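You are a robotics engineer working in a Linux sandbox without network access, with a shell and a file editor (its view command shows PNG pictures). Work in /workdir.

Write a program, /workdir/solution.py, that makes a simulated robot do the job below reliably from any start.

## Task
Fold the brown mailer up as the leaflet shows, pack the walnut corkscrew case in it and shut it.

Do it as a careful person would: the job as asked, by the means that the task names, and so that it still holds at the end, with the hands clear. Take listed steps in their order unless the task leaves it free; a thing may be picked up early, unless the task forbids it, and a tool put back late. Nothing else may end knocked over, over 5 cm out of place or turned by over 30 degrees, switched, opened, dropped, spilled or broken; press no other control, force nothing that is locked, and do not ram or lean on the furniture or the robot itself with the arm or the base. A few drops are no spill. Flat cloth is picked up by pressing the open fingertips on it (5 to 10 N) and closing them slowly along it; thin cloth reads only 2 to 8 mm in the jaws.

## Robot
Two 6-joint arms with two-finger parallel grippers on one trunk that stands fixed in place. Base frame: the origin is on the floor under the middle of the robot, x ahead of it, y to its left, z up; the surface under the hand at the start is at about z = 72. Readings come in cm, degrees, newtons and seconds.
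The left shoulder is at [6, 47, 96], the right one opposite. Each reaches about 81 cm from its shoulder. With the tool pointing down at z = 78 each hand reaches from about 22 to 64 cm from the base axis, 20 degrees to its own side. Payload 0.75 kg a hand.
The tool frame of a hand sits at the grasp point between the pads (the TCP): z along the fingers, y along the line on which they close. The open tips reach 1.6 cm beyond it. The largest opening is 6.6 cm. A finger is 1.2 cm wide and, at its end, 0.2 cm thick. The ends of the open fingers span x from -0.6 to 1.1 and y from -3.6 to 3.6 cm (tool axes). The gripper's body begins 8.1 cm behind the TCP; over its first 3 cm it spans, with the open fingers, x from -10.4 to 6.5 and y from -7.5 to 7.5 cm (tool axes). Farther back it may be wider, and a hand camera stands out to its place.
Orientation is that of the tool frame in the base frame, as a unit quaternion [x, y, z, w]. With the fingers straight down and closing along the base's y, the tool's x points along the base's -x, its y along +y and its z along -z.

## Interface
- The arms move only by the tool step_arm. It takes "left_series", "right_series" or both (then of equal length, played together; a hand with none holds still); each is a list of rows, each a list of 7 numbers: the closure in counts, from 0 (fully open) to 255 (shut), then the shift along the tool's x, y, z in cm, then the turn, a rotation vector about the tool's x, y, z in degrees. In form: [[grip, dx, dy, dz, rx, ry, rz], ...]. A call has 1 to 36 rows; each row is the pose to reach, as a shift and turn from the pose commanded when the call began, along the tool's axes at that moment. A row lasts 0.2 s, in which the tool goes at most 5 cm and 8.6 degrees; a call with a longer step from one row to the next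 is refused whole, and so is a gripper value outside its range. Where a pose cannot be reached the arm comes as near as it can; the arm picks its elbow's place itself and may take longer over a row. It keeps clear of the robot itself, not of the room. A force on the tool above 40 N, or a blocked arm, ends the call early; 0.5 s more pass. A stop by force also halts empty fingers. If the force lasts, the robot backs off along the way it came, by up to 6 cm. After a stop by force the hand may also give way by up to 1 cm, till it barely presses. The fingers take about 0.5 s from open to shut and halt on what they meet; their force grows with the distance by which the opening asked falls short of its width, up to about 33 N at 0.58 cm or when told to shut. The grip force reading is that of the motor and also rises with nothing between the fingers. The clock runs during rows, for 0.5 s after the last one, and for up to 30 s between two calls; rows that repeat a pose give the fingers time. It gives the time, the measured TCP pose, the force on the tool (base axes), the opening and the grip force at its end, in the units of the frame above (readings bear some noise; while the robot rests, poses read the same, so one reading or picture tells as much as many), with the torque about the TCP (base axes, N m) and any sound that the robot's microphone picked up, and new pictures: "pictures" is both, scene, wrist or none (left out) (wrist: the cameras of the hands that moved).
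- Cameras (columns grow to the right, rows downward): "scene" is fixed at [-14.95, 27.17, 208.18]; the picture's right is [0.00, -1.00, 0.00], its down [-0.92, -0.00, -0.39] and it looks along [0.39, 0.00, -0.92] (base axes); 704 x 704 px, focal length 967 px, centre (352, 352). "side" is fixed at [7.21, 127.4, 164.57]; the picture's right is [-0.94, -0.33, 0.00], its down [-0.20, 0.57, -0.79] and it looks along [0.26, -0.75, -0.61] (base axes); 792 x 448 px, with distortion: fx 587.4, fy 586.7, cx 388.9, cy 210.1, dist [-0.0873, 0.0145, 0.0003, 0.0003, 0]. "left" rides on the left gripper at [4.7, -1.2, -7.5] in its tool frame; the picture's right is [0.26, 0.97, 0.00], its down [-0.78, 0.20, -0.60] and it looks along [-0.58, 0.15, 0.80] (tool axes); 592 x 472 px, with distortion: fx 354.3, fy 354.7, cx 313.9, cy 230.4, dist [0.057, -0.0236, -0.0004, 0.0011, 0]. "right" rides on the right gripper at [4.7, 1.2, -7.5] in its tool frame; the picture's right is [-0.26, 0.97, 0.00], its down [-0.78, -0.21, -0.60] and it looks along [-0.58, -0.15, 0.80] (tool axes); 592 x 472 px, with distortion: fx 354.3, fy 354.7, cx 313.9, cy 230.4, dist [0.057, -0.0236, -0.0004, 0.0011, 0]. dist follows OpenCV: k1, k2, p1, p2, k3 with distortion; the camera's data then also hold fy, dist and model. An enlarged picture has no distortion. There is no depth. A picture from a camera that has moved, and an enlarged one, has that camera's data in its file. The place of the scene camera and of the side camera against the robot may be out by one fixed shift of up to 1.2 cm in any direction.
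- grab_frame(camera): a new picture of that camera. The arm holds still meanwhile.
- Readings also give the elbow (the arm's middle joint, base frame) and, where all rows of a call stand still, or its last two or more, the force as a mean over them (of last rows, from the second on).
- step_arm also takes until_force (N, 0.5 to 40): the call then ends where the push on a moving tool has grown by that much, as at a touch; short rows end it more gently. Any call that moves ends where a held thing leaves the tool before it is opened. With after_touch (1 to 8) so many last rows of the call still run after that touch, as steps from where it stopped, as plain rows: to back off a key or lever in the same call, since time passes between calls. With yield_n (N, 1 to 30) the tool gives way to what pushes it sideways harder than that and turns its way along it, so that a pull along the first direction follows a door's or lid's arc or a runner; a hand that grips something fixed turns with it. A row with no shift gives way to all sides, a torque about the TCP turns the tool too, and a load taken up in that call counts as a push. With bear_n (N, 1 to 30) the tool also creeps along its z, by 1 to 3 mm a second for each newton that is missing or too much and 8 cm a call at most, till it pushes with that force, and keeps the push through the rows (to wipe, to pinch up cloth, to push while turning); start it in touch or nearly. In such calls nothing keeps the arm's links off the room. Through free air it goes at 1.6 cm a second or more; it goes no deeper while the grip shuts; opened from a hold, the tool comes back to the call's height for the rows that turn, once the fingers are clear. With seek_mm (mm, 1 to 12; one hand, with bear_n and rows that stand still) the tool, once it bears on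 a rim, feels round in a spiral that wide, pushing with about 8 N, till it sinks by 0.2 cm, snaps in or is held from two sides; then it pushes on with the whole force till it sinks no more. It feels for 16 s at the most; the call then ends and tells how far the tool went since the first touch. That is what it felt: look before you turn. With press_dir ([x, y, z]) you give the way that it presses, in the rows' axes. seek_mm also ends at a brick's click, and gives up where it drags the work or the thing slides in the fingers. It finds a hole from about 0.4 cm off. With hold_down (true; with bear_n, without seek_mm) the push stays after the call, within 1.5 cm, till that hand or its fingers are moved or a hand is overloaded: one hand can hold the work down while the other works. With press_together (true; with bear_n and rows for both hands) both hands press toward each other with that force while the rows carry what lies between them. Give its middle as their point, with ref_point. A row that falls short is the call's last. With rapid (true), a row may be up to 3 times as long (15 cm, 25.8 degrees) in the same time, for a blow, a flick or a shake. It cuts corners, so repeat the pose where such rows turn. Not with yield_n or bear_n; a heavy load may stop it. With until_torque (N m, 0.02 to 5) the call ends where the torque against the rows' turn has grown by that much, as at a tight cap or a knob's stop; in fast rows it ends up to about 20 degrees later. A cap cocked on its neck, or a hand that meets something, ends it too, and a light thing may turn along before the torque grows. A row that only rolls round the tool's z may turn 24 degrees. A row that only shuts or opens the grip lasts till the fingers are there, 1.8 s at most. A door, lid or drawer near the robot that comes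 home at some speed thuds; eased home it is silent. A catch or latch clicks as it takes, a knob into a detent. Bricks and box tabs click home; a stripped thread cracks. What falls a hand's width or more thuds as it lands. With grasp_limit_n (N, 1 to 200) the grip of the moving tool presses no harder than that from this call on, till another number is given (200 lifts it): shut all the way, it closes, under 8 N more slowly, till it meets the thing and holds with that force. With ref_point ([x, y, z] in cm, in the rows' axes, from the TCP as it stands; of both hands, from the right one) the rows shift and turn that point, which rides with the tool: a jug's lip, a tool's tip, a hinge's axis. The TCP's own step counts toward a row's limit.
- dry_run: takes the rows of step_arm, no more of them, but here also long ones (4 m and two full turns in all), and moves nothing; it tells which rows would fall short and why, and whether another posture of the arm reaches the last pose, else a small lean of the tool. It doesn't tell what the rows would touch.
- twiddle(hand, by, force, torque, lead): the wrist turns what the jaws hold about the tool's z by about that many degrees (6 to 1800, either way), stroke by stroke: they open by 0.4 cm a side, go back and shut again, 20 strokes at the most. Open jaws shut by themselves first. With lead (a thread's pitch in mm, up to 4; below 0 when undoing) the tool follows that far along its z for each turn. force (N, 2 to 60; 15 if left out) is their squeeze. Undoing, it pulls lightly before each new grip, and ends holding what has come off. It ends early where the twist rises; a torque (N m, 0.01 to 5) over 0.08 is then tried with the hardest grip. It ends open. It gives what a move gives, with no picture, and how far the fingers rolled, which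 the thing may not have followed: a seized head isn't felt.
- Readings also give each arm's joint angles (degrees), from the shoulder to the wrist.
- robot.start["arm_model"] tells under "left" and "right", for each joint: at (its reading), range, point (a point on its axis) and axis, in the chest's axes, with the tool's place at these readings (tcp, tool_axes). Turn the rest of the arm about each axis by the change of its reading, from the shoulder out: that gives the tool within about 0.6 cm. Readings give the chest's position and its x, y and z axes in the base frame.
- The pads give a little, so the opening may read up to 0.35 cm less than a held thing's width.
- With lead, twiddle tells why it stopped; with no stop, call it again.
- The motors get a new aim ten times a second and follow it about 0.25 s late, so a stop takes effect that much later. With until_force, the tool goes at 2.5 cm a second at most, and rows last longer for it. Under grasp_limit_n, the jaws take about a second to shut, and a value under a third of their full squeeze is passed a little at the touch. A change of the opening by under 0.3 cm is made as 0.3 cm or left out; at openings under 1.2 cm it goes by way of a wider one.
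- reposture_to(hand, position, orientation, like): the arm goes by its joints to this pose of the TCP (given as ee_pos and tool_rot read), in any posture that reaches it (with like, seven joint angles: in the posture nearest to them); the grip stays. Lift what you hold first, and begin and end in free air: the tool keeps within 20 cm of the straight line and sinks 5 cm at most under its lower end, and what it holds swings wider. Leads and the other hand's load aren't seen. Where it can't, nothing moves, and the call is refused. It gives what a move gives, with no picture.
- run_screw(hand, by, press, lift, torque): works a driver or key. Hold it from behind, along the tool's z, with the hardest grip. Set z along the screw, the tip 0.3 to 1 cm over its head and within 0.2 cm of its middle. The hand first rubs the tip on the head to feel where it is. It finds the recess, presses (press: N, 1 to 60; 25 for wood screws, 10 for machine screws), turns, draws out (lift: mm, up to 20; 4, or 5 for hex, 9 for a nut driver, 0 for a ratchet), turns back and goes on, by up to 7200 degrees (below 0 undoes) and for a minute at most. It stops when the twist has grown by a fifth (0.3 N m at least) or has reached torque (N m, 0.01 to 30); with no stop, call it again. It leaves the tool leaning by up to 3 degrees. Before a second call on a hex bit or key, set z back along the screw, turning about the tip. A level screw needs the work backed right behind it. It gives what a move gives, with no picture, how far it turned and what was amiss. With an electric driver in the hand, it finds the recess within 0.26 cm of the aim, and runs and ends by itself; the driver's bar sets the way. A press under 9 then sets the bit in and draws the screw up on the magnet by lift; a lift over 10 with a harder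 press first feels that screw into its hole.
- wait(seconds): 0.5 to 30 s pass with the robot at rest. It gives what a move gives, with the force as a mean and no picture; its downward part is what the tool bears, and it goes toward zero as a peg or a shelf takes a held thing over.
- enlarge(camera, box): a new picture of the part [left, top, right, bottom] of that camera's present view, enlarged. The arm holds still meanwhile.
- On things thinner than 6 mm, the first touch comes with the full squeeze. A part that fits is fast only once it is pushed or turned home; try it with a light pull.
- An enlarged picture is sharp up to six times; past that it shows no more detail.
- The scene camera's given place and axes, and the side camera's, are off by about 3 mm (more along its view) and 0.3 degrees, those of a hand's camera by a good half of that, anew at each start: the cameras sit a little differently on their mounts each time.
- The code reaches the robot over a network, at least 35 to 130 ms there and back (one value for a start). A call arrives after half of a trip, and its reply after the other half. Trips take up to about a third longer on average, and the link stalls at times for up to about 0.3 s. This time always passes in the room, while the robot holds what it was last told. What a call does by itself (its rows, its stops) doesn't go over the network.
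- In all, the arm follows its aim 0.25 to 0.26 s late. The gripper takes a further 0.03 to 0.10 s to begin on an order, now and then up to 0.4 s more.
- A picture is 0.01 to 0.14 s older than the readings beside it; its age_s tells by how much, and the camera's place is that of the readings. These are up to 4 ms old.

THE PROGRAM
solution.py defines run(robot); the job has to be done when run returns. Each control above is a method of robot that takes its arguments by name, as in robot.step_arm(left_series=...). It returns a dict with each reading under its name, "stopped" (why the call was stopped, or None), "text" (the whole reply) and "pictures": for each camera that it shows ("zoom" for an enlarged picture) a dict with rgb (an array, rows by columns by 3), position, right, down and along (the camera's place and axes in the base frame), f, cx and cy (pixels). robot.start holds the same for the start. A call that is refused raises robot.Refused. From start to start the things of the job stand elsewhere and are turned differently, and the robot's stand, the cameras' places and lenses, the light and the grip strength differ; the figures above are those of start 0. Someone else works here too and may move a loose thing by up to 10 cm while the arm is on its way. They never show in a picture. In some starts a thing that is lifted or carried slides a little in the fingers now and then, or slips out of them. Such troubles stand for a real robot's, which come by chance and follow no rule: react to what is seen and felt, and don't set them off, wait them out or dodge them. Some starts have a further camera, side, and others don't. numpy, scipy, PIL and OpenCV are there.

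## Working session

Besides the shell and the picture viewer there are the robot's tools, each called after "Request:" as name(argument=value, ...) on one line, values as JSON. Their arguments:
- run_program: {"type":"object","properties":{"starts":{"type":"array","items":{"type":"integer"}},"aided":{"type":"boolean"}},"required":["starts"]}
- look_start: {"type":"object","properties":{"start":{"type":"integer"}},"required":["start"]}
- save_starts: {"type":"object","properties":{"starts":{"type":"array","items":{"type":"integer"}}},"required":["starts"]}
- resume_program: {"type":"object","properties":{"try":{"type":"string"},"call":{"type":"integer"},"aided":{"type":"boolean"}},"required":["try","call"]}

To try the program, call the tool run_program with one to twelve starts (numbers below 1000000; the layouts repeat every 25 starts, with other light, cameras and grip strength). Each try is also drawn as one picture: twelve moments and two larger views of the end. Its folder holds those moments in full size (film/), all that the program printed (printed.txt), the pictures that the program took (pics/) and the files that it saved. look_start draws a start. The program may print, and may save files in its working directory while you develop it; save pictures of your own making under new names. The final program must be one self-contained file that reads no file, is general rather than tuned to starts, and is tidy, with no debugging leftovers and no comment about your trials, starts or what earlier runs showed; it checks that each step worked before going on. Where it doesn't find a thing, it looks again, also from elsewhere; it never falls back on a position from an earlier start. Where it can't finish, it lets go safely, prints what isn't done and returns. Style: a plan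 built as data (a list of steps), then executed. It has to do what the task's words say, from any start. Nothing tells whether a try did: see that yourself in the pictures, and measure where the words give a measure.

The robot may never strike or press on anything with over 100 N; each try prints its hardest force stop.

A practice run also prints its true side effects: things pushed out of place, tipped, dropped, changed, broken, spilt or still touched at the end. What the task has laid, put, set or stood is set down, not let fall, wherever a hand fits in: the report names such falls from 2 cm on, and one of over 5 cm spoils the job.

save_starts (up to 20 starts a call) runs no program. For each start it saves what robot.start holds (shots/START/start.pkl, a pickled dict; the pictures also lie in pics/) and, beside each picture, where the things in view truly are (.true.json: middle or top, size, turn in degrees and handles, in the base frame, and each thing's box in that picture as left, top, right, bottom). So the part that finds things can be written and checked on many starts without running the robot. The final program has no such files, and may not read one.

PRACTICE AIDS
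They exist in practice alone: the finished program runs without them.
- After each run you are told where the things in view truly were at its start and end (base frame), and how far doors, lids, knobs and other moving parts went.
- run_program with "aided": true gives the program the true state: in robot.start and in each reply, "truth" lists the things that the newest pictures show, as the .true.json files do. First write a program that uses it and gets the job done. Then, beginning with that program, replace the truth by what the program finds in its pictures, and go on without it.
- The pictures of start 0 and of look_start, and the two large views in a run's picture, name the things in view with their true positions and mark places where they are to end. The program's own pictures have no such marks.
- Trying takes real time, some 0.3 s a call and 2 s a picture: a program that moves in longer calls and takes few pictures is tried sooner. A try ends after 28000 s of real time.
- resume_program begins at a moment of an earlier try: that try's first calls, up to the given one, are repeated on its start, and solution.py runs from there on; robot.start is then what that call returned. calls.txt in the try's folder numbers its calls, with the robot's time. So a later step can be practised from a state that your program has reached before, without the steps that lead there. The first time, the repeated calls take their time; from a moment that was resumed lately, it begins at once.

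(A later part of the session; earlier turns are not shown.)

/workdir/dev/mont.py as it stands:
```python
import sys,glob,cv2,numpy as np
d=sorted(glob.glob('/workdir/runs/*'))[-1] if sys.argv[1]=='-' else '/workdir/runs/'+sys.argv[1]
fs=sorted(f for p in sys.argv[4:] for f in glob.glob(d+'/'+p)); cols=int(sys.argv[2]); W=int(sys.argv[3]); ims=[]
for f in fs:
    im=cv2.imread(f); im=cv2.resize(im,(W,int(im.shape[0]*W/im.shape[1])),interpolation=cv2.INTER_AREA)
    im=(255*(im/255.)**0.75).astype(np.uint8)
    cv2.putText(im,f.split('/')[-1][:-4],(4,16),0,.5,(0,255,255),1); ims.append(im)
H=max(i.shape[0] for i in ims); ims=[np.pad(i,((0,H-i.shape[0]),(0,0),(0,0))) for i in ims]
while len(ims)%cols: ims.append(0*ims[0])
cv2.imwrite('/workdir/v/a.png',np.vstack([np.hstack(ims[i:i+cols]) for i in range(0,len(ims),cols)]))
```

```bash
cd /workdir; ls; wc -l src/*.py dev/*.py; cat b.sh l.sh; cat src/f_job.py
```

```text
__pycache__
b.sh
dev
l.sh
pics
runs
shots
solution.py
src
start0
state
v
    90 src/a_geom.py
   174 src/b_arm.py
    53 src/c_model.py
   139 src/d_see.py
   116 src/e_eyes.py
   310 src/f_job.py
    86 dev/devlib.py
    13 dev/e1.py
     7 dev/e10.py
    26 dev/e11.py
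    16 dev/e12.py
     8 dev/e12b.py
    19 dev/e13.py
    14 dev/e14.py
     9 dev/e15.py
    16 dev/e16.py
    14 dev/e17.py
    27 dev/e18.py
    23 dev/e2.py
    18 dev/e3.py
    26 dev/e4.py
    16 dev/e5.py
    27 dev/e6.py
    20 dev/e7.py
    10 dev/e8.py
    13 dev/e9.py
   308 dev/f_job_friction.py
   301 dev/f_job_loosen.py
   135 dev/f_job_old.py
   174 dev/f_job_ratchet.py
    71 dev/fake.py
    58 dev/fit0.py
    32 dev/fit1.py
    26 dev/fit2.py
    10 dev/fric.py
    11 dev/ik.py
    64 dev/lib0.py
    10 dev/mont.py
    17 dev/stiff.py
     9 dev/t1.py
    23 dev/t2.py
    11 dev/t3.py
    20 dev/u.py
  2570 total
#!/bin/bash
cd /workdir; cat src/[a-y]_*.py dev/devlib.py dev/$1.py > solution.py; python3 -m py_compile solution.py
#!/bin/bash
cd /workdir; d=$(ls -d runs/* | tail -1); cut -c1-${W:-230} $d/log.txt; tail -1 $d/calls.txt | cut -c1-60; [ -n "$1" ] && python3 dev/mont.py - "$@"; true
# ---------------------------------------------------------------- folding
# Poses are written for the right hand in the mailer's frame; the left hand takes their mirror images.

LEFT, RIGHT, BOTH = ("left",), ("right",), HANDS
DEEPEST = 152   # degrees to which a crease can be folded
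SET = 87        # degrees at which it rests after it has been held there


def tips(point, R, y=0.0, x=0.25):
    """Tool pose that puts a spot of the fingers' ends at a point."""
    return pose(np.asarray(point, float) - R @ [x, y, 1.6], R)


def back_off(T, by):
    return T @ pose((0, 0, -by))


def raised(T, by):
    return pose((0, 0, by)) @ T


def turn_about(T, point, vec):
    R = rot(vec)
    return pose(np.asarray(point) - R @ point, R) @ T


def side_folds(outer, roll):
    """Angles of a side flap's three creases; the one nearer the base takes most of the roll."""
    top = np.interp(roll, [0, 24, 100, 130, 180], [0, 13, 88, 100, 90])
    return {"right outer": outer, "right top": top, "right inner": roll - top}


def other(hand):
    return HANDS[hand == "left"]


class Job:
    slow = False
    def __init__(self, rig, eyes):
        self.rig, self.eyes = rig, eyes
        self.box = None
        self.holder = None
        self.angles = {name: 0.0 for name in PANELS}

    def world(self, hand, T):
        return self.box @ (T if hand == "right" else MIRROR_X @ T @ MIRROR_Y)

    def here(self, hand):
        T = inv(self.box) @ self.rig.arms[hand].true()
        return T if hand == "right" else MIRROR_X @ T @ MIRROR_Y

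    def go(self, hands, way, speed=12.0, gaps=None, force=None, **options):
        """Move through poses; force: what the fingertips are to push with, one for all poses or one for each."""
        way = way if isinstance(way, list) else [way]
        forces = np.broadcast_to(0.0 if force is None else force, (len(way), 3))
        ways = {h: [self.rig.arms[h].loaded(self.world(h, T), self.box[:3, :3] @ (F * [SIDE[h], 1, 1]))
                    for T, F in zip(way, forces)] for h in hands}
        self.aimed = way[-1]
        return self.rig.move(ways, speed, gaps, **options)

    def swing(self, hands, T, gap=None):
        return self.rig.swing({h: self.world(h, T) for h in hands}, gap)

    def park(self, hands):
        self.rig.swing({h: parked(h) for h in hands})

    def lift_off(self, hands, by=6):
        here = {h: raised(self.rig.arms[h].true(), 0.8) for h in hands}
        self.rig.move({h: [T, back_off(T, by)] for h, T in here.items()}, 10, free=True)

    def dwell(self, seconds):
        self.rig.take(self.rig.robot.wait(seconds=seconds))

    def poke(self, hand, point):
        """Pose in the base frame of the shut fingertips at a point, leaning no more than the reach needs."""
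        arm = self.rig.arms[hand]
        ray = (point - arm.shoulder) * [1, 1, 0]
        lean = degrees(np.arcsin(np.clip((np.linalg.norm(ray) - 55) / 21.6, 0, 0.75)))
        return tips(point, rot(lean * np.cross(unit(ray), [0, 0, 1])) @ aim(0, 0))

    def drag(self, goal, spots):
        """Slide the flat blank to a pose under fingertips that press on it."""
        rig = self.rig
        far = max(np.linalg.norm(apply(goal, (*p, 0)) - apply(self.box, (*p, 0))) for p in spots.values())
        poses = [blend(self.box, goal, s) for s in np.linspace(0, 1, int(far / 1.2) + 2)]
        ways = {h: [self.poke(h, apply(B, (*p, CARD))) for B in poses] for h, p in spots.items()}
        rig.swing({h: raised(w[0], 6) for h, w in ways.items()}, 0)
        rig.move({h: raised(w[0], 0.6) for h, w in ways.items()}, 8, free=True)
        rig.move({h: [raised(T, -0.4) for T in w] for h, w in ways.items()}, 7)
        behind = {h: pose((w[-1][:3, 3] - rig.arms[h].true()[:3, 3]) * [1, 1, 0]) for h, w in ways.items()}
        rig.move({h: behind[h] @ raised(w[-1], -0.4) for h, w in ways.items()}, 4)
        rig.move({h: [raised(rig.arms[h].true(), z) for z in (-0.2, 1, 6)] for h in ways}, 7)
        self.box = goal

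    def hold(self, hand, T, gap=OPEN, force=14):
        """Hold the mailer down with the fingertips."""
        self.swing((hand,), back_off(T, 9), gap)
        self.go((hand,), back_off(T, 0.7), 9, free=True)
        self.go((hand,), [T, T], 3, force=[(0, 0, -3), (0, 0, -force)])
        self.holder = (hand, self.world(hand, T), force)
        self.note("held", (hand,))

    def let_go(self, by=9):
        hand, self.holder = self.holder[0], None
        self.lift_off((hand,), by)

    def stroke(self, hand, way, speed=6.0):
        """Work through stations of pose, opening and push, while the holding hand takes the reaction."""
        if self.slow and len(way) > self.slow:
            for k in range(0, len(way), self.slow):
                self.stroke(hand, way[k:k + self.slow], speed)
                self.note(f"k{k}", (hand,))
            return
        pushes = [self.box[:3, :3] @ (np.array(F) * [SIDE[hand], 1, 1]) for _, _, F in way]
        ways = {hand: [self.rig.arms[hand].loaded(self.world(hand, T), F) for (T, _, _), F in zip(way, pushes)]}
        gaps = {hand: [gap for _, gap, _ in way]}
        self.aimed = way[-1][0]
        if self.holder:
            helper, T, force = self.holder
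            ways[helper] = [self.rig.arms[helper].loaded(T, F * [-0.8, -0.8, 0] - [0, 0, force]) for F in pushes]
        if not self.rig.move(ways, speed, gaps):
            self.note("stop", (hand,))
            raise Failed(self.rig.reply["stopped"])

    def catch(self, hand, station, above=7):
        """Set a fingertip on the table by a flap's edge, press it against the edge and begin to lift, slowly."""
        T, gap, push = station
        outside = pose(-1.0 * unit(push)) @ T
        self.swing((hand,), raised(outside, above), gap)
        self.go((hand,), raised(outside, 0.5), 9, free=True)
        way = [(outside, gap, (0, 0, -6))] + [(T, gap, s * push - [0, 0, down]) for s, down in ((0.5, 6), (1, 6), (1, 6), (1, 4), (1, 2), (1, 0))]
        self.stroke(hand, way + [(raised(T, z), gap, push) for z in (0.1, 0.25)], 2.5)

    def loosen(self, hand, crease, outward, span, tilt, roll=90, low=2.5):
        """Pinch a flat panel between its crease and its far edge and tilt the hand, so that the panel stays a little raised."""
        hands, press = (hand,), (0, 0, -10)
        wide, along = min(span + 1.4, OPEN), rot_z(outward)[:, 0]

        def pinned(angle, gap, inside=0.0):
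            return tips(np.r_[crease, CARD] - inside * along, aim(outward + 180, -angle, roll), np.sign(roll) * (gap / 2 + 0.2))

        T = pinned(-low, wide, (wide - span) / 2 + 0.05)
        self.swing(hands, raised(T, 7), wide)
        self.go(hands, raised(T, 0.5), 9, free=True)
        self.go(hands, T, 3, force=(0, 0, -5))
        self.go(hands, [pinned(-low, span - 0.35)] * 5, 3, 0, force=press, grasp_limit_n=20)
        self.note("pinched", hands)
        gap = self.rig.arms[hand].gap
        self.go(hands, [pinned(a, gap) for a in np.linspace(-low, tilt, 7)[1:]], 6, force=press)
        self.note("tilted", hands)
        self.dwell(5)
        self.note("dwelt", hands)
        self.go(hands, pinned(0.7 * tilt, gap), 6, force=(0, 0, -5))
        self.note("eased", hands)
        self.go(hands, [raised(pinned(0.6 * tilt, gap), 0.5)] + [raised(pinned(0.55 * tilt, gap + 1, 0.3), 0.6)] * 2, 3, [0, gap + 1, gap + 1], grasp_limit_n=200)
        self.note("opened", hands)
        self.go(hands, [raised(pinned(0.4 * tilt, gap + 1, 0.3), 2), raised(pinned(5, gap + 1), 7)], 9, free=True)
        self.note("off", hands)

    def raise_front(self, hand):
        def station(a, load=1.0):
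            R = rot_y(16) @ aim(90, np.interp(a, [80, 130], [5.5, 12]), 90)
            gap = np.interp(a, [50, 100], [OPEN, 3])
            if a < 82:
                point = on_panel("front", {"front": a}, 6, -9.95) - (0, 0, 1.1)
            else:
                point = on_panel("front", {"front": a}, 6, -8.85)
            push = np.interp(a, [25, 50, 62, 90, 130, 150], [1, 4, 6.5, 6, 4.5, 3]) * np.array([-0.25, 1, 0])
            return tips(point, R, -gap / 2, 0.0), gap, load * (push + [0, 0, np.interp(a, [80, 130, 150], [0, -4.5, -6])])

        self.hold(other(hand), tips((1.2, 4.5, CARD), aim(180, 28, 180), x=-0.3))
        T = pose((0, -1.2, 0)) @ station(25)[0]
        self.swing((hand,), raised(T, 6), OPEN)
        self.go((hand,), T, 9, free=True)
        self.stroke(hand, [station(a) for a in np.linspace(25, DEEPEST, 18)], 4)
        self.note("over", (hand,))
        self.dwell(10)
        self.note("dwelt", (hand,))
        self.stroke(hand, [station(a, s) for a, s in ((140, 0.3), (122, 0.2), (105, 0.1), (88, 0), (72, 0))], 8)
        self.angles["front"] = SET
        self.lift_off((hand,), 9)
        self.note("off", (hand,))

    def lift_lid(self, hand, to=78):
        """Hook a fingertip behind a wing and carry it up round the back crease."""
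        def station(a, load=1.0):
            R = aim(np.interp(a, [25, to], [-110, -95]), 5.5, 90)
            edge = on_panel("lid", {"back": a, "lid": load * np.interp(a, [15, 35], [0, 9])}, 9.8, 18.56)
            push = np.interp(a, [15, 30, to], [2, 3.5, 2.2]) * np.array([-0.42, -0.91, 0])
            return tips(edge - (0, 0, 2), R, -OPEN / 2), OPEN, load * push

        self.hold(other(hand), tips((2.5, 0.3, CARD), aim(90, 14, 180), x=-0.3))
        T = pose((0.4, 1.0, 0)) @ station(13, 0)[0]
        self.swing((hand,), raised(T, 7), OPEN)
        self.go((hand,), T, 9, free=True)
        self.stroke(hand, [station(a) for a in np.r_[13, np.linspace(13, to, 10)]], 6)
        self.note("up", (hand,))
        self.dwell(4)
        self.stroke(hand, [station(a, 0) for a in (to - 15, to - 30, to - 45, to - 56)], 10)
        self.angles["back"] = 38
        self.lift_off((hand,), 7)
        self.note("off", (hand,))

    def raise_back(self, hand):
        def station(a, load=1.0):
            R = rot_y(np.interp(a, [30, 70], [22, 10])) @ aim(-90, np.interp(a, [100, 150], [3, 18]), 90)
            folds = {"back": a, "lid": load * np.interp(a, [35, 70], [0, 9]), "tuck": load * np.interp(a, [35, 70], [0, 2])}
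            gap = np.interp(a, [70, 110], [OPEN, 4])
            if a < 70:
                point = on_panel("tuck", folds, 3.5, 24.15) - (0, 0, 2)
            else:
                point = on_panel("tuck", folds, 3.5, 22.15)
            return tips(point, R, -gap / 2), gap, load * 1.8 * np.array([0, -sin(radians(a)), cos(radians(a))])

        self.hold(other(hand), tips((16, 0, CARD), aim(180, 25, 180), x=-0.3))
        T, gap, _ = station(24, 0)
        self.swing((hand,), raised(T, 10), gap)
        self.go((hand,), T, 10, free=True)
        self.stroke(hand, [station(a) for a in np.linspace(32, DEEPEST - 3, 18)], 10)
        self.note("over", (hand,))
        self.dwell(10)
        self.note("dwelt", (hand,))
        self.stroke(hand, [station(a, 0) for a in (150, 135, 120, 105, 92, 80)], 12)
        self.angles["back"] = SET
        self.lift_off((hand,), 6)
        self.note("off", (hand,))

    def fold_ear(self, hand, wall):
        side = 1 if wall == "back" else -1
        name = f"right {wall} ear"

        def station(b, load=1.0):
            R = aim(np.interp(b, [30, 110], [180, 160]), 42) if wall == "back" else aim(180, 33)
            folds = {wall: np.interp(b, [0, 20], [SET, 90]), name: b}
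            gap = 1.3
            point = on_panel(name, folds, 12.2, side * 7.0)
            push = 2.0 * load * np.array([-sin(radians(b)), -side * cos(radians(b)), np.interp(b, [60, 120], [0, -0.5])])
            return tips(point, R, -side * gap / 2), gap, push

        T = pose((0, side * 1.2, 0)) @ station(0)[0]
        self.swing((hand,), back_off(T, 7), 1.3)
        self.go((hand,), T, 9, free=True)
        self.stroke(hand, [station(b) for b in np.linspace(0, 124, 12)], 5)
        self.note("over", (hand,))
        self.dwell(7)
        T, gap, _ = station(80)
        self.stroke(hand, [station(b, 0) for b in (115, 95, 80)] + [(back_off(raised(T, 1), 7), gap, (0, 0, 0))], 9)
        self.angles[f"{hand} {wall} ear"] = 75
        self.note("off", (hand,))

    def lift_side(self, hand):
        """Catch the edge of a side flap with one fingertip and curl it up."""
        def station(a, t, load=1.0):
            point = on_panel("right inner", side_folds(a, t), 18.97, -2)
            return tips(point, aim(180, 5.5, -90), OPEN / 2), OPEN, load * np.interp(t, [25, 60], [5.5, 3]) * np.array([-1, 0, 0])

        self.catch(hand, station(0, 0), 9)
        self.stroke(hand, [station(a, t) for a, t in ((1, 2), (3, 5), (5, 10), (7, 16), (8, 24), (8, 32))], 2.5)
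        self.note("curl", (hand,))
        self.stroke(hand, [station(a, t) for a, t in ((7, 42), (6, 52), (5, 62), (4, 74))], 4)
        self.note("up", (hand,))
        self.dwell(3)
        self.stroke(hand, [station(0, t, -0.5) for t in (60, 45, 30)], 8)
        self.angles.update({hand + " top": 30})
        self.lift_off((hand,), 3)
        self.note("off", (hand,))

    def raise_side(self, hand):
        """Push in under the curled flap and carry it up and over the ears."""
        def station(a, t, load=1.0):
            point = on_panel("right inner", side_folds(a, t), 16.7, -2)
            slope = radians(a + t + np.interp(a, [5, 15, 60], [0, -25, 0]))
            push = load * np.interp(t, [60, 85], [1.5, 5]) * np.array([-sin(slope), 0, cos(slope)])
            return tips(point, aim(180, np.interp(a + t, [65, 150], [38, 20])), x=-0.3), 1.3, push

        R = aim(180, 38)
        way = [(tips((x, -2, z), R, x=-0.3), 1.3, (-f, 0, 0)) for x, z, f in ((20.3, 1.2, 0), (17.9, 1.2, 0), (17, 1.6, 1), (16, 2.2, 1))]
        self.swing((hand,), raised(way[0][0], 6), 1.3)
        self.go((hand,), way[0][0], 9, free=True)
        self.stroke(hand, way[1:], 5)
        self.note("under", (hand,))
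        for way in (((0, 65), (2, 78)), ((10, 88), (22, 92), (35, 94)), ((48, 94), (60, 94)), ((70, 95), (80, 97), (88, 100)), ((90, 110), (90, 120))):
            self.stroke(hand, [station(*w) for w in way], 4)
            self.note(str(way[-1]), (hand,))
        self.snap('over', (-7*(hand=='left')+7*(hand=='right'),0,4), half=8)
        self.dwell(3)
        self.stroke(hand, [station(a, t, 0) for a, t in ((85, 100), (70, 85), (55, 70), (40, 55))], 8)
        self.angles.update({hand + " outer": 50, hand + " top": 60})
        self.lift_off((hand,), 6)
        self.note("off", (hand,))

    def roll_side(self, hand):
        def station(a, t, load=1.0):
            gap = np.interp(a + t, [130, 190], [3, OPEN])
            point = on_panel("right inner", side_folds(a, t), 17.5, -2)
            push = load * np.interp(t, [70, 120], [0.5, 3.8]) * np.array([-sin(radians(a + t)), 0, cos(radians(a + t))])
            return tips(point, aim(180, np.interp(a + t, [120, 180], [10, 3]), -90), -gap / 2 - np.interp(a + t, [150, 210], [0.2, 0])), gap, push

        T, gap, _ = station(35, 55)
        self.swing((hand,), raised(T, 5), gap)
        self.go((hand,), T, 9, free=True)
        for way in (((48, 65), (60, 75), (72, 85), (82, 95)), ((88, 106), (90, 120)), ((90, 132), (90, 142)), ((90, 152), (90, 160))):
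            self.stroke(hand, [station(*w) for w in way], 5)
            self.note(str(way[-1]), (hand,))
            if way[-1][1] >= 120: self.snap(f't{way[-1][1]}', (-7*(hand=='left')+7*(hand=='right'),0,4), half=8)

    def note(self, tag, hands, y=0):
        pass
```

```bash
cd /workdir; cat src/a_geom.py src/b_arm.py src/c_model.py
```

```text
from math import acos, atan2, cos, degrees, hypot, radians, sin

import cv2
import numpy as np
from scipy.ndimage import map_coordinates
from scipy.optimize import least_squares
from scipy.spatial.transform import Rotation

TABLE = 72.0
OPEN = 6.6      # largest opening of the jaws
HANDS = ("left", "right")
SIDE = {"left": -1, "right": 1}


class Failed(Exception):
    """A step did not work and cannot be made good."""


# ---------------------------------------------------------------- geometry

def unit(v):
    v = np.asarray(v, float)
    return v / np.linalg.norm(v)


def wrap(a, period=360.0):
    return (a + period / 2) % period - period / 2


def rot(vec):
    """Rotation matrix of a rotation vector in degrees."""
    return cv2.Rodrigues(np.radians(np.asarray(vec, float)))[0]


def rotvec(R):
    return np.degrees(Rotation.from_matrix(R).as_rotvec())


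def rot_y(a):
    c, s = cos(radians(a)), sin(radians(a))
    return np.array([[c, 0, s], [0, 1, 0], [-s, 0, c]])


def rot_z(a):
    c, s = cos(radians(a)), sin(radians(a))
    return np.array([[c, -s, 0], [s, c, 0], [0, 0, 1]])


def pose(p=(0, 0, 0), R=np.eye(3)):
    T = np.eye(4)
    T[:3, :3], T[:3, 3] = R, p
    return T


def inv(T):
    return pose(-T[:3, :3].T @ T[:3, 3], T[:3, :3].T)


def apply(T, points):
    return np.asarray(points, float) @ T[:3, :3].T + T[:3, 3]


def nudge(x):
    """Pose of a shift and a rotation vector."""
    return pose(x[:3], rot(x[3:6]))


def flat(x, y, yaw):
    """Pose of a thing that lies on the table."""
    return pose((x, y, TABLE), rot_z(yaw))


def yaw_of(T):
    return degrees(atan2(T[1, 0], T[0, 0]))


def aim(heading, lean, roll=0.0):
    """Tool axes: fingers down, leaning towards a heading; at roll 0 the jaws close across the heading."""
    return rot_z(heading) @ rot_y(180 - lean) @ rot_z(roll)


def blend(A, B, s):
    return pose(A[:3, 3] + s * (B[:3, 3] - A[:3, 3]), A[:3, :3] @ rot(s * rotvec(A[:3, :3].T @ B[:3, :3])))


def apart(A, B):
    """Distance and angle between two poses."""
    return np.linalg.norm(A[:3, 3] - B[:3, 3]), np.linalg.norm(rotvec(A[:3, :3].T @ B[:3, :3]))


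# ---------------------------------------------------------------- the arms

STIFFNESS = 100 * np.array([70, 300, 260, 20, 40, 15])      # of the joints, in N cm for each radian


class Arm:
    """Kinematics of one arm, with the errors of its readings."""

    def __init__(self, hand, start):
        model = start["arm_model"][hand]
        point = np.array(model["point"]) + start["chest position"]
        self.hand, self.side = hand, SIDE[hand]
        self.shoulder = point[1]
        upper = point[3] - point[1]
        self.upper = np.linalg.norm(upper)
        self.crook = degrees(acos(upper[2] / self.upper)) * np.sign(upper[0]) - model["at"][1]
        self.fore = np.linalg.norm(point[5] - point[3])
        self.tool = np.linalg.norm(np.array(model["tcp"]) + start["chest position"] - point[5])
        self.range = np.delete(model["range"], 2, 0)
        self.offset = np.zeros(6)       # true joint angles less the readings
        self.shift = np.zeros(3)        # true place of the shoulder less the nominal one
        self.mount = np.zeros(6)        # error of the hand camera's mount
        self.take(start)
        self.commanded = self.read.copy()
        self.goal = self.q.copy()       # readings that the last move aimed at
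        self.drag = np.zeros(6)         # the way that each joint last moved
        self.lag = np.array([0.11, 0.65, 0.43, 0.16, 0.23, 0.16])   # degrees by which friction holds each joint back
        self.sag = np.array([0, 0.03, -0.04, 0, 0.08, 0])           # degrees by which each rests off its command
        self.opening = OPEN             # the opening last asked for

    def take(self, reply):
        self.read = pose(reply[self.hand + "_ee_pos"], Rotation.from_quat(reply[self.hand + "_tool_rot"]).as_matrix())
        self.q = np.delete(reply[self.hand + "_joint angles"], 2).astype(float)
        self.gap = reply[self.hand + "_finger_gap"]
        self.force = np.array(reply[self.hand + "_wrist_force"])

    def links(self, q):
        """Elbow, wrist and tool pose at nominal joint angles."""
        waist = rot_z(self.side * q[0])
        fore = waist @ rot_y(q[1] + q[2])
        R = fore @ rot_z(self.side * q[3]) @ rot_y(q[4]) @ rot_z(self.side * q[5])
        elbow = self.shoulder + self.upper * (waist @ rot_y(q[1] + self.crook))[:, 2]
        wrist = elbow + self.fore * fore[:, 2]
        return elbow, wrist, pose(wrist + self.tool * R[:, 2], R)

    def forward(self, q):
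        return self.links(q)[2]

    def true_at(self, q, read=None):
        """Where the tool truly is at these readings."""
        T = pose(self.shift) @ self.forward(q + self.offset)
        return T if read is None else T @ inv(self.forward(q)) @ read

    def true(self):
        return self.true_at(self.q, self.read)

    def loaded(self, T, force):
        """The pose to ask for so that the fingertips, held at T, push with a force."""
        q = self.reach(T)
        tip = apply(T, (0, 0, 1.6))
        levers = np.array([apply(self.true_at(q + 0.01 * e), (0, 0, 1.6)) - tip for e in np.eye(6)]) / radians(0.01)
        return self.true_at(q + np.degrees(levers @ force / STIFFNESS))

    def lead(self, q):
        """Joint angles to ask for so that the arm comes to rest at q; the shoulder's share grows with the reach."""
        _, wrist, T = self.links(q)
        extra = (np.linalg.norm(((wrist + T[:3, 3]) / 2 - self.shoulder)[:2]) - 35) * np.eye(6)[1]
        return q + (self.lag + 0.0105 * extra) * self.drag - self.sag - 0.028 * extra

    def learn(self):
        """Put the miss at the end of a move through free air down to friction and sag."""
        q = self.solve(self.true())
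        if q is not None and abs(self.q[4]) > 12:
            miss = np.clip(q - self.goal, -0.8, 0.8)
            self.sag = self.sag + 0.5 * miss
            self.lag = np.clip(self.lag - 0.08 * miss * self.drag, 0.05, 1.3)

    def solve(self, T):
        """Readings at which the tool is truly at T, or None where it is out of reach."""
        w = T[:3, 3] - self.tool * T[:3, 2] - self.shoulder - self.shift
        d = np.linalg.norm(w)
        if not 12 < d < self.upper + self.fore - 0.8:
            return None
        heading, drop = degrees(atan2(w[1], w[0])), degrees(atan2(hypot(w[0], w[1]), w[2]))
        lift = drop - degrees(acos((self.upper ** 2 + d * d - self.fore ** 2) / (2 * self.upper * d))) - self.crook
        fore = drop + degrees(acos((self.fore ** 2 + d * d - self.upper ** 2) / (2 * self.fore * d)))
        M = (rot_z(heading) @ rot_y(fore)).T @ T[:3, :3]
        q = np.array([self.side * heading, lift, fore - lift, self.side * degrees(atan2(M[1, 2], M[0, 2])),
                      degrees(acos(np.clip(M[2, 2], -1, 1))), self.side * degrees(atan2(M[2, 1], -M[2, 0]))]) - self.offset
        return q if np.all(q > self.range[:, 0] + 2) and np.all(q < self.range[:, 1] - 2) else None

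    def reach(self, T):
        q = self.solve(T)
        if q is None:
            raise Failed(f"the {self.hand} hand cannot reach {np.round(T[:3, 3], 1)}")
        return q


class Rig:
    """Both arms and the cameras."""

    def __init__(self, robot):
        self.robot = robot
        self.arms = {h: Arm(h, robot.start) for h in HANDS}
        self.reply = robot.start

    def take(self, reply):
        self.reply = reply
        for arm in self.arms.values():
            arm.take(reply)
        return reply

    def swing_path(self, hand, q):
        """Joint readings, one set a row, along a straight line in joint space."""
        arm = self.arms[hand]
        fine = [arm.forward(arm.goal + s * (q - arm.goal)) for s in np.linspace(0, 1, 13)]
        far, turn = 12 * np.max([apart(A, B) for A, B in zip(fine, fine[1:])], 0)
        n = max(2, int(np.ceil(max(far / 4.2, turn / 7.2, np.abs(q - arm.goal).max() / 10))))
        return [arm.goal + (q - arm.goal) * i / n for i in range(1, n + 1)]

    def play(self, paths, gaps=None, free=False, **options):
        """Play joint paths together, leading each joint by its friction; gaps gives the jaws' opening row by row."""
        n = max(len(p) for p in paths.values())
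        gaps = gaps if isinstance(gaps, dict) else dict.fromkeys(paths, gaps)
        for first in range(0, n, 36):
            series = {}
            for hand, path in paths.items():
                arm = self.arms[hand]
                back, rows = inv(arm.commanded), []
                for i in range(first, min(first + 36, n)):
                    q = path[min(i, len(path) - 1)]
                    arm.drag = np.clip(arm.drag + (q - arm.goal) / 0.15, -1, 1)
                    arm.goal, arm.commanded = q, arm.forward(arm.lead(q))
                    if gaps.get(hand) is not None:
                        arm.opening = float(np.clip(np.broadcast_to(gaps[hand], n)[i], 0, OPEN))
                    step = back @ arm.commanded
                    rows.append([round(255 * (1 - arm.opening / OPEN)), *map(float, step[:3, 3]),
                                 *map(float, rotvec(step[:3, :3]))])
                series[hand + "_series"] = rows
            self.take(self.robot.step_arm(**series, **options))
            if self.reply["stopped"]:
                for hand in paths:
                    arm = self.arms[hand]
                    arm.goal, arm.commanded, arm.drag = arm.q.copy(), arm.read.copy(), np.zeros(6)
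                return False
        for hand in paths if free else ():
            self.arms[hand].learn()
        return True

    def move(self, ways, speed=12.0, gaps=None, spin=32.0, **options):
        """Move the hands together along straight lines through true poses; gaps: one opening, or one for each pose."""
        ways = {h: [self.arms[h].true_at(self.arms[h].goal)] + (w if isinstance(w, list) else [w]) for h, w in ways.items()}
        gaps = gaps if isinstance(gaps, dict) else dict.fromkeys(ways, gaps)
        stages = {h: np.r_[self.arms[h].opening, g] for h, g in gaps.items() if np.ndim(g)}
        paths, openings = {h: [self.arms[h].goal] for h in ways}, {h: [] for h in stages}
        for k in range(1, len(ways[min(ways)])):
            far, turn = np.max([apart(w[k - 1], w[k]) for w in ways.values()], 0)
            shut = max([abs(s[k] - s[k - 1]) for s in stages.values()], default=0)
            n = max(1, int(np.ceil(max(far / speed, turn / spin, shut / speed) / 0.2 - 0.05)))
            for hand, way in ways.items():
                for i in range(1, n + 1):
                    paths[hand].append(self.arms[hand].reach(blend(way[k - 1], way[k], i / n)))
            for hand, s in stages.items():
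                openings[hand] += list(np.linspace(s[k - 1], s[k], n + 1)[1:])
        return self.play({h: p[1:] for h, p in paths.items()}, {**gaps, **openings}, **options)

    def swing(self, goals, gap=None):
        """Move the hands through free air to true poses."""
        return self.play({h: self.swing_path(h, self.arms[h].reach(T)) for h, T in goals.items()}, gap, free=True)

    def rest(self, hands, rows=1, gap=None, **options):
        return self.play({h: [self.arms[h].goal] * rows for h in hands}, gap, **options)


# ---------------------------------------------------------------- the mailer
# Its frame: X to the right, Y towards the lid, z up from the table, the origin under the middle of the base.

CARD = 0.3      # thickness of the board
WALL = 4.8      # height of the walls over their creases
MIRROR_X, MIRROR_Y = np.diag([-1.0, 1, 1, 1]), np.diag([1.0, -1, 1, 1])


def both_halves(half):
    return half + [(-x, y) for x, y in half[::-1]]


def list_panels():
    """Each panel: its parent, a point and the direction of its crease, and its outline when flat."""
    ear = [(8.48, 5.48), (12.9, 5.48), (13.28, 5.87), (13.28, 8.2), (10.75, 9.65), (8.48, 9.78)]
    panels = {
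        "base": (None, (0, 0), (1, 0), both_halves([(8.84, -5.15), (8.84, 5.15)])),
        "front": ("base", (0, -5.15), (-1, 0),
                  both_halves([(0.3, -8.9), (0.9, -9.35), (1.07, -9.95), (8.6, -9.95), (8.6, -5.15)])),
        "back": ("base", (0, 5.15), (1, 0), both_halves([(8.6, 5.15), (8.6, 9.95)])),
        "lid": ("back", (0, 9.95), (1, 0), both_halves([(7.8, 9.95), (7.8, 19.9)])),
        "tuck": ("lid", (0, 19.9), (1, 0),
                 both_halves([(7.27, 19.9), (7.27, 22.1), (7.1, 22.95), (6.68, 23.56), (6.05, 24), (5.2, 24.15)]))}
    for hand, s in SIDE.items():
        for name, parent, x, outline in (
                ("front ear", "front", 8.48, [(x, -y) for x, y in ear[::-1]]),
                ("back ear", "back", 8.48, ear),
                ("outer", "base", 8.84, [(8.84, -5.33), (13.64, -5.33), (13.64, 5.33), (8.84, 5.33)]),
                ("top", hand + " outer", 13.64, [(13.64, -4.92), (14.31, -4.9), (14.31, 4.9), (13.64, 4.92)]),
                ("inner", hand + " top", 14.31, [(14.31, -4.9), (18.97, -4.62), (18.97, 4.62), (14.31, 4.9)]),
                ("wing", "lid", 7.7, [(7.7, 10.2), (8.4, 10.35), (9.2, 10.8), (10, 11.7), (10.8, 13), (11.63, 14.45),
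                                      (11.63, 17.9), (7.7, 19.33)])):
            panels[f"{hand} {name}"] = (parent, (s * x, 0), (0, -s), [(s * x, y) for x, y in outline[::s]])
    return panels


PANELS = list_panels()


def panel_poses(angles):
    """For each panel, the motion that takes it from the flat blank to its place at these fold angles."""
    poses = {None: np.eye(4)}
    for name, (parent, point, axis, _) in PANELS.items():
        R, p = rot(np.r_[axis, 0] * angles.get(name, 0.0)), np.r_[point, CARD / 2]
        poses[name] = poses[parent] @ pose(p - R @ p, R)
    return poses


def on_panel(name, angles, x, y, z=0.0):
    """Where a point of the flat blank lies at these fold angles."""
    return apply(panel_poses(angles)[name], (x, y, z))
```

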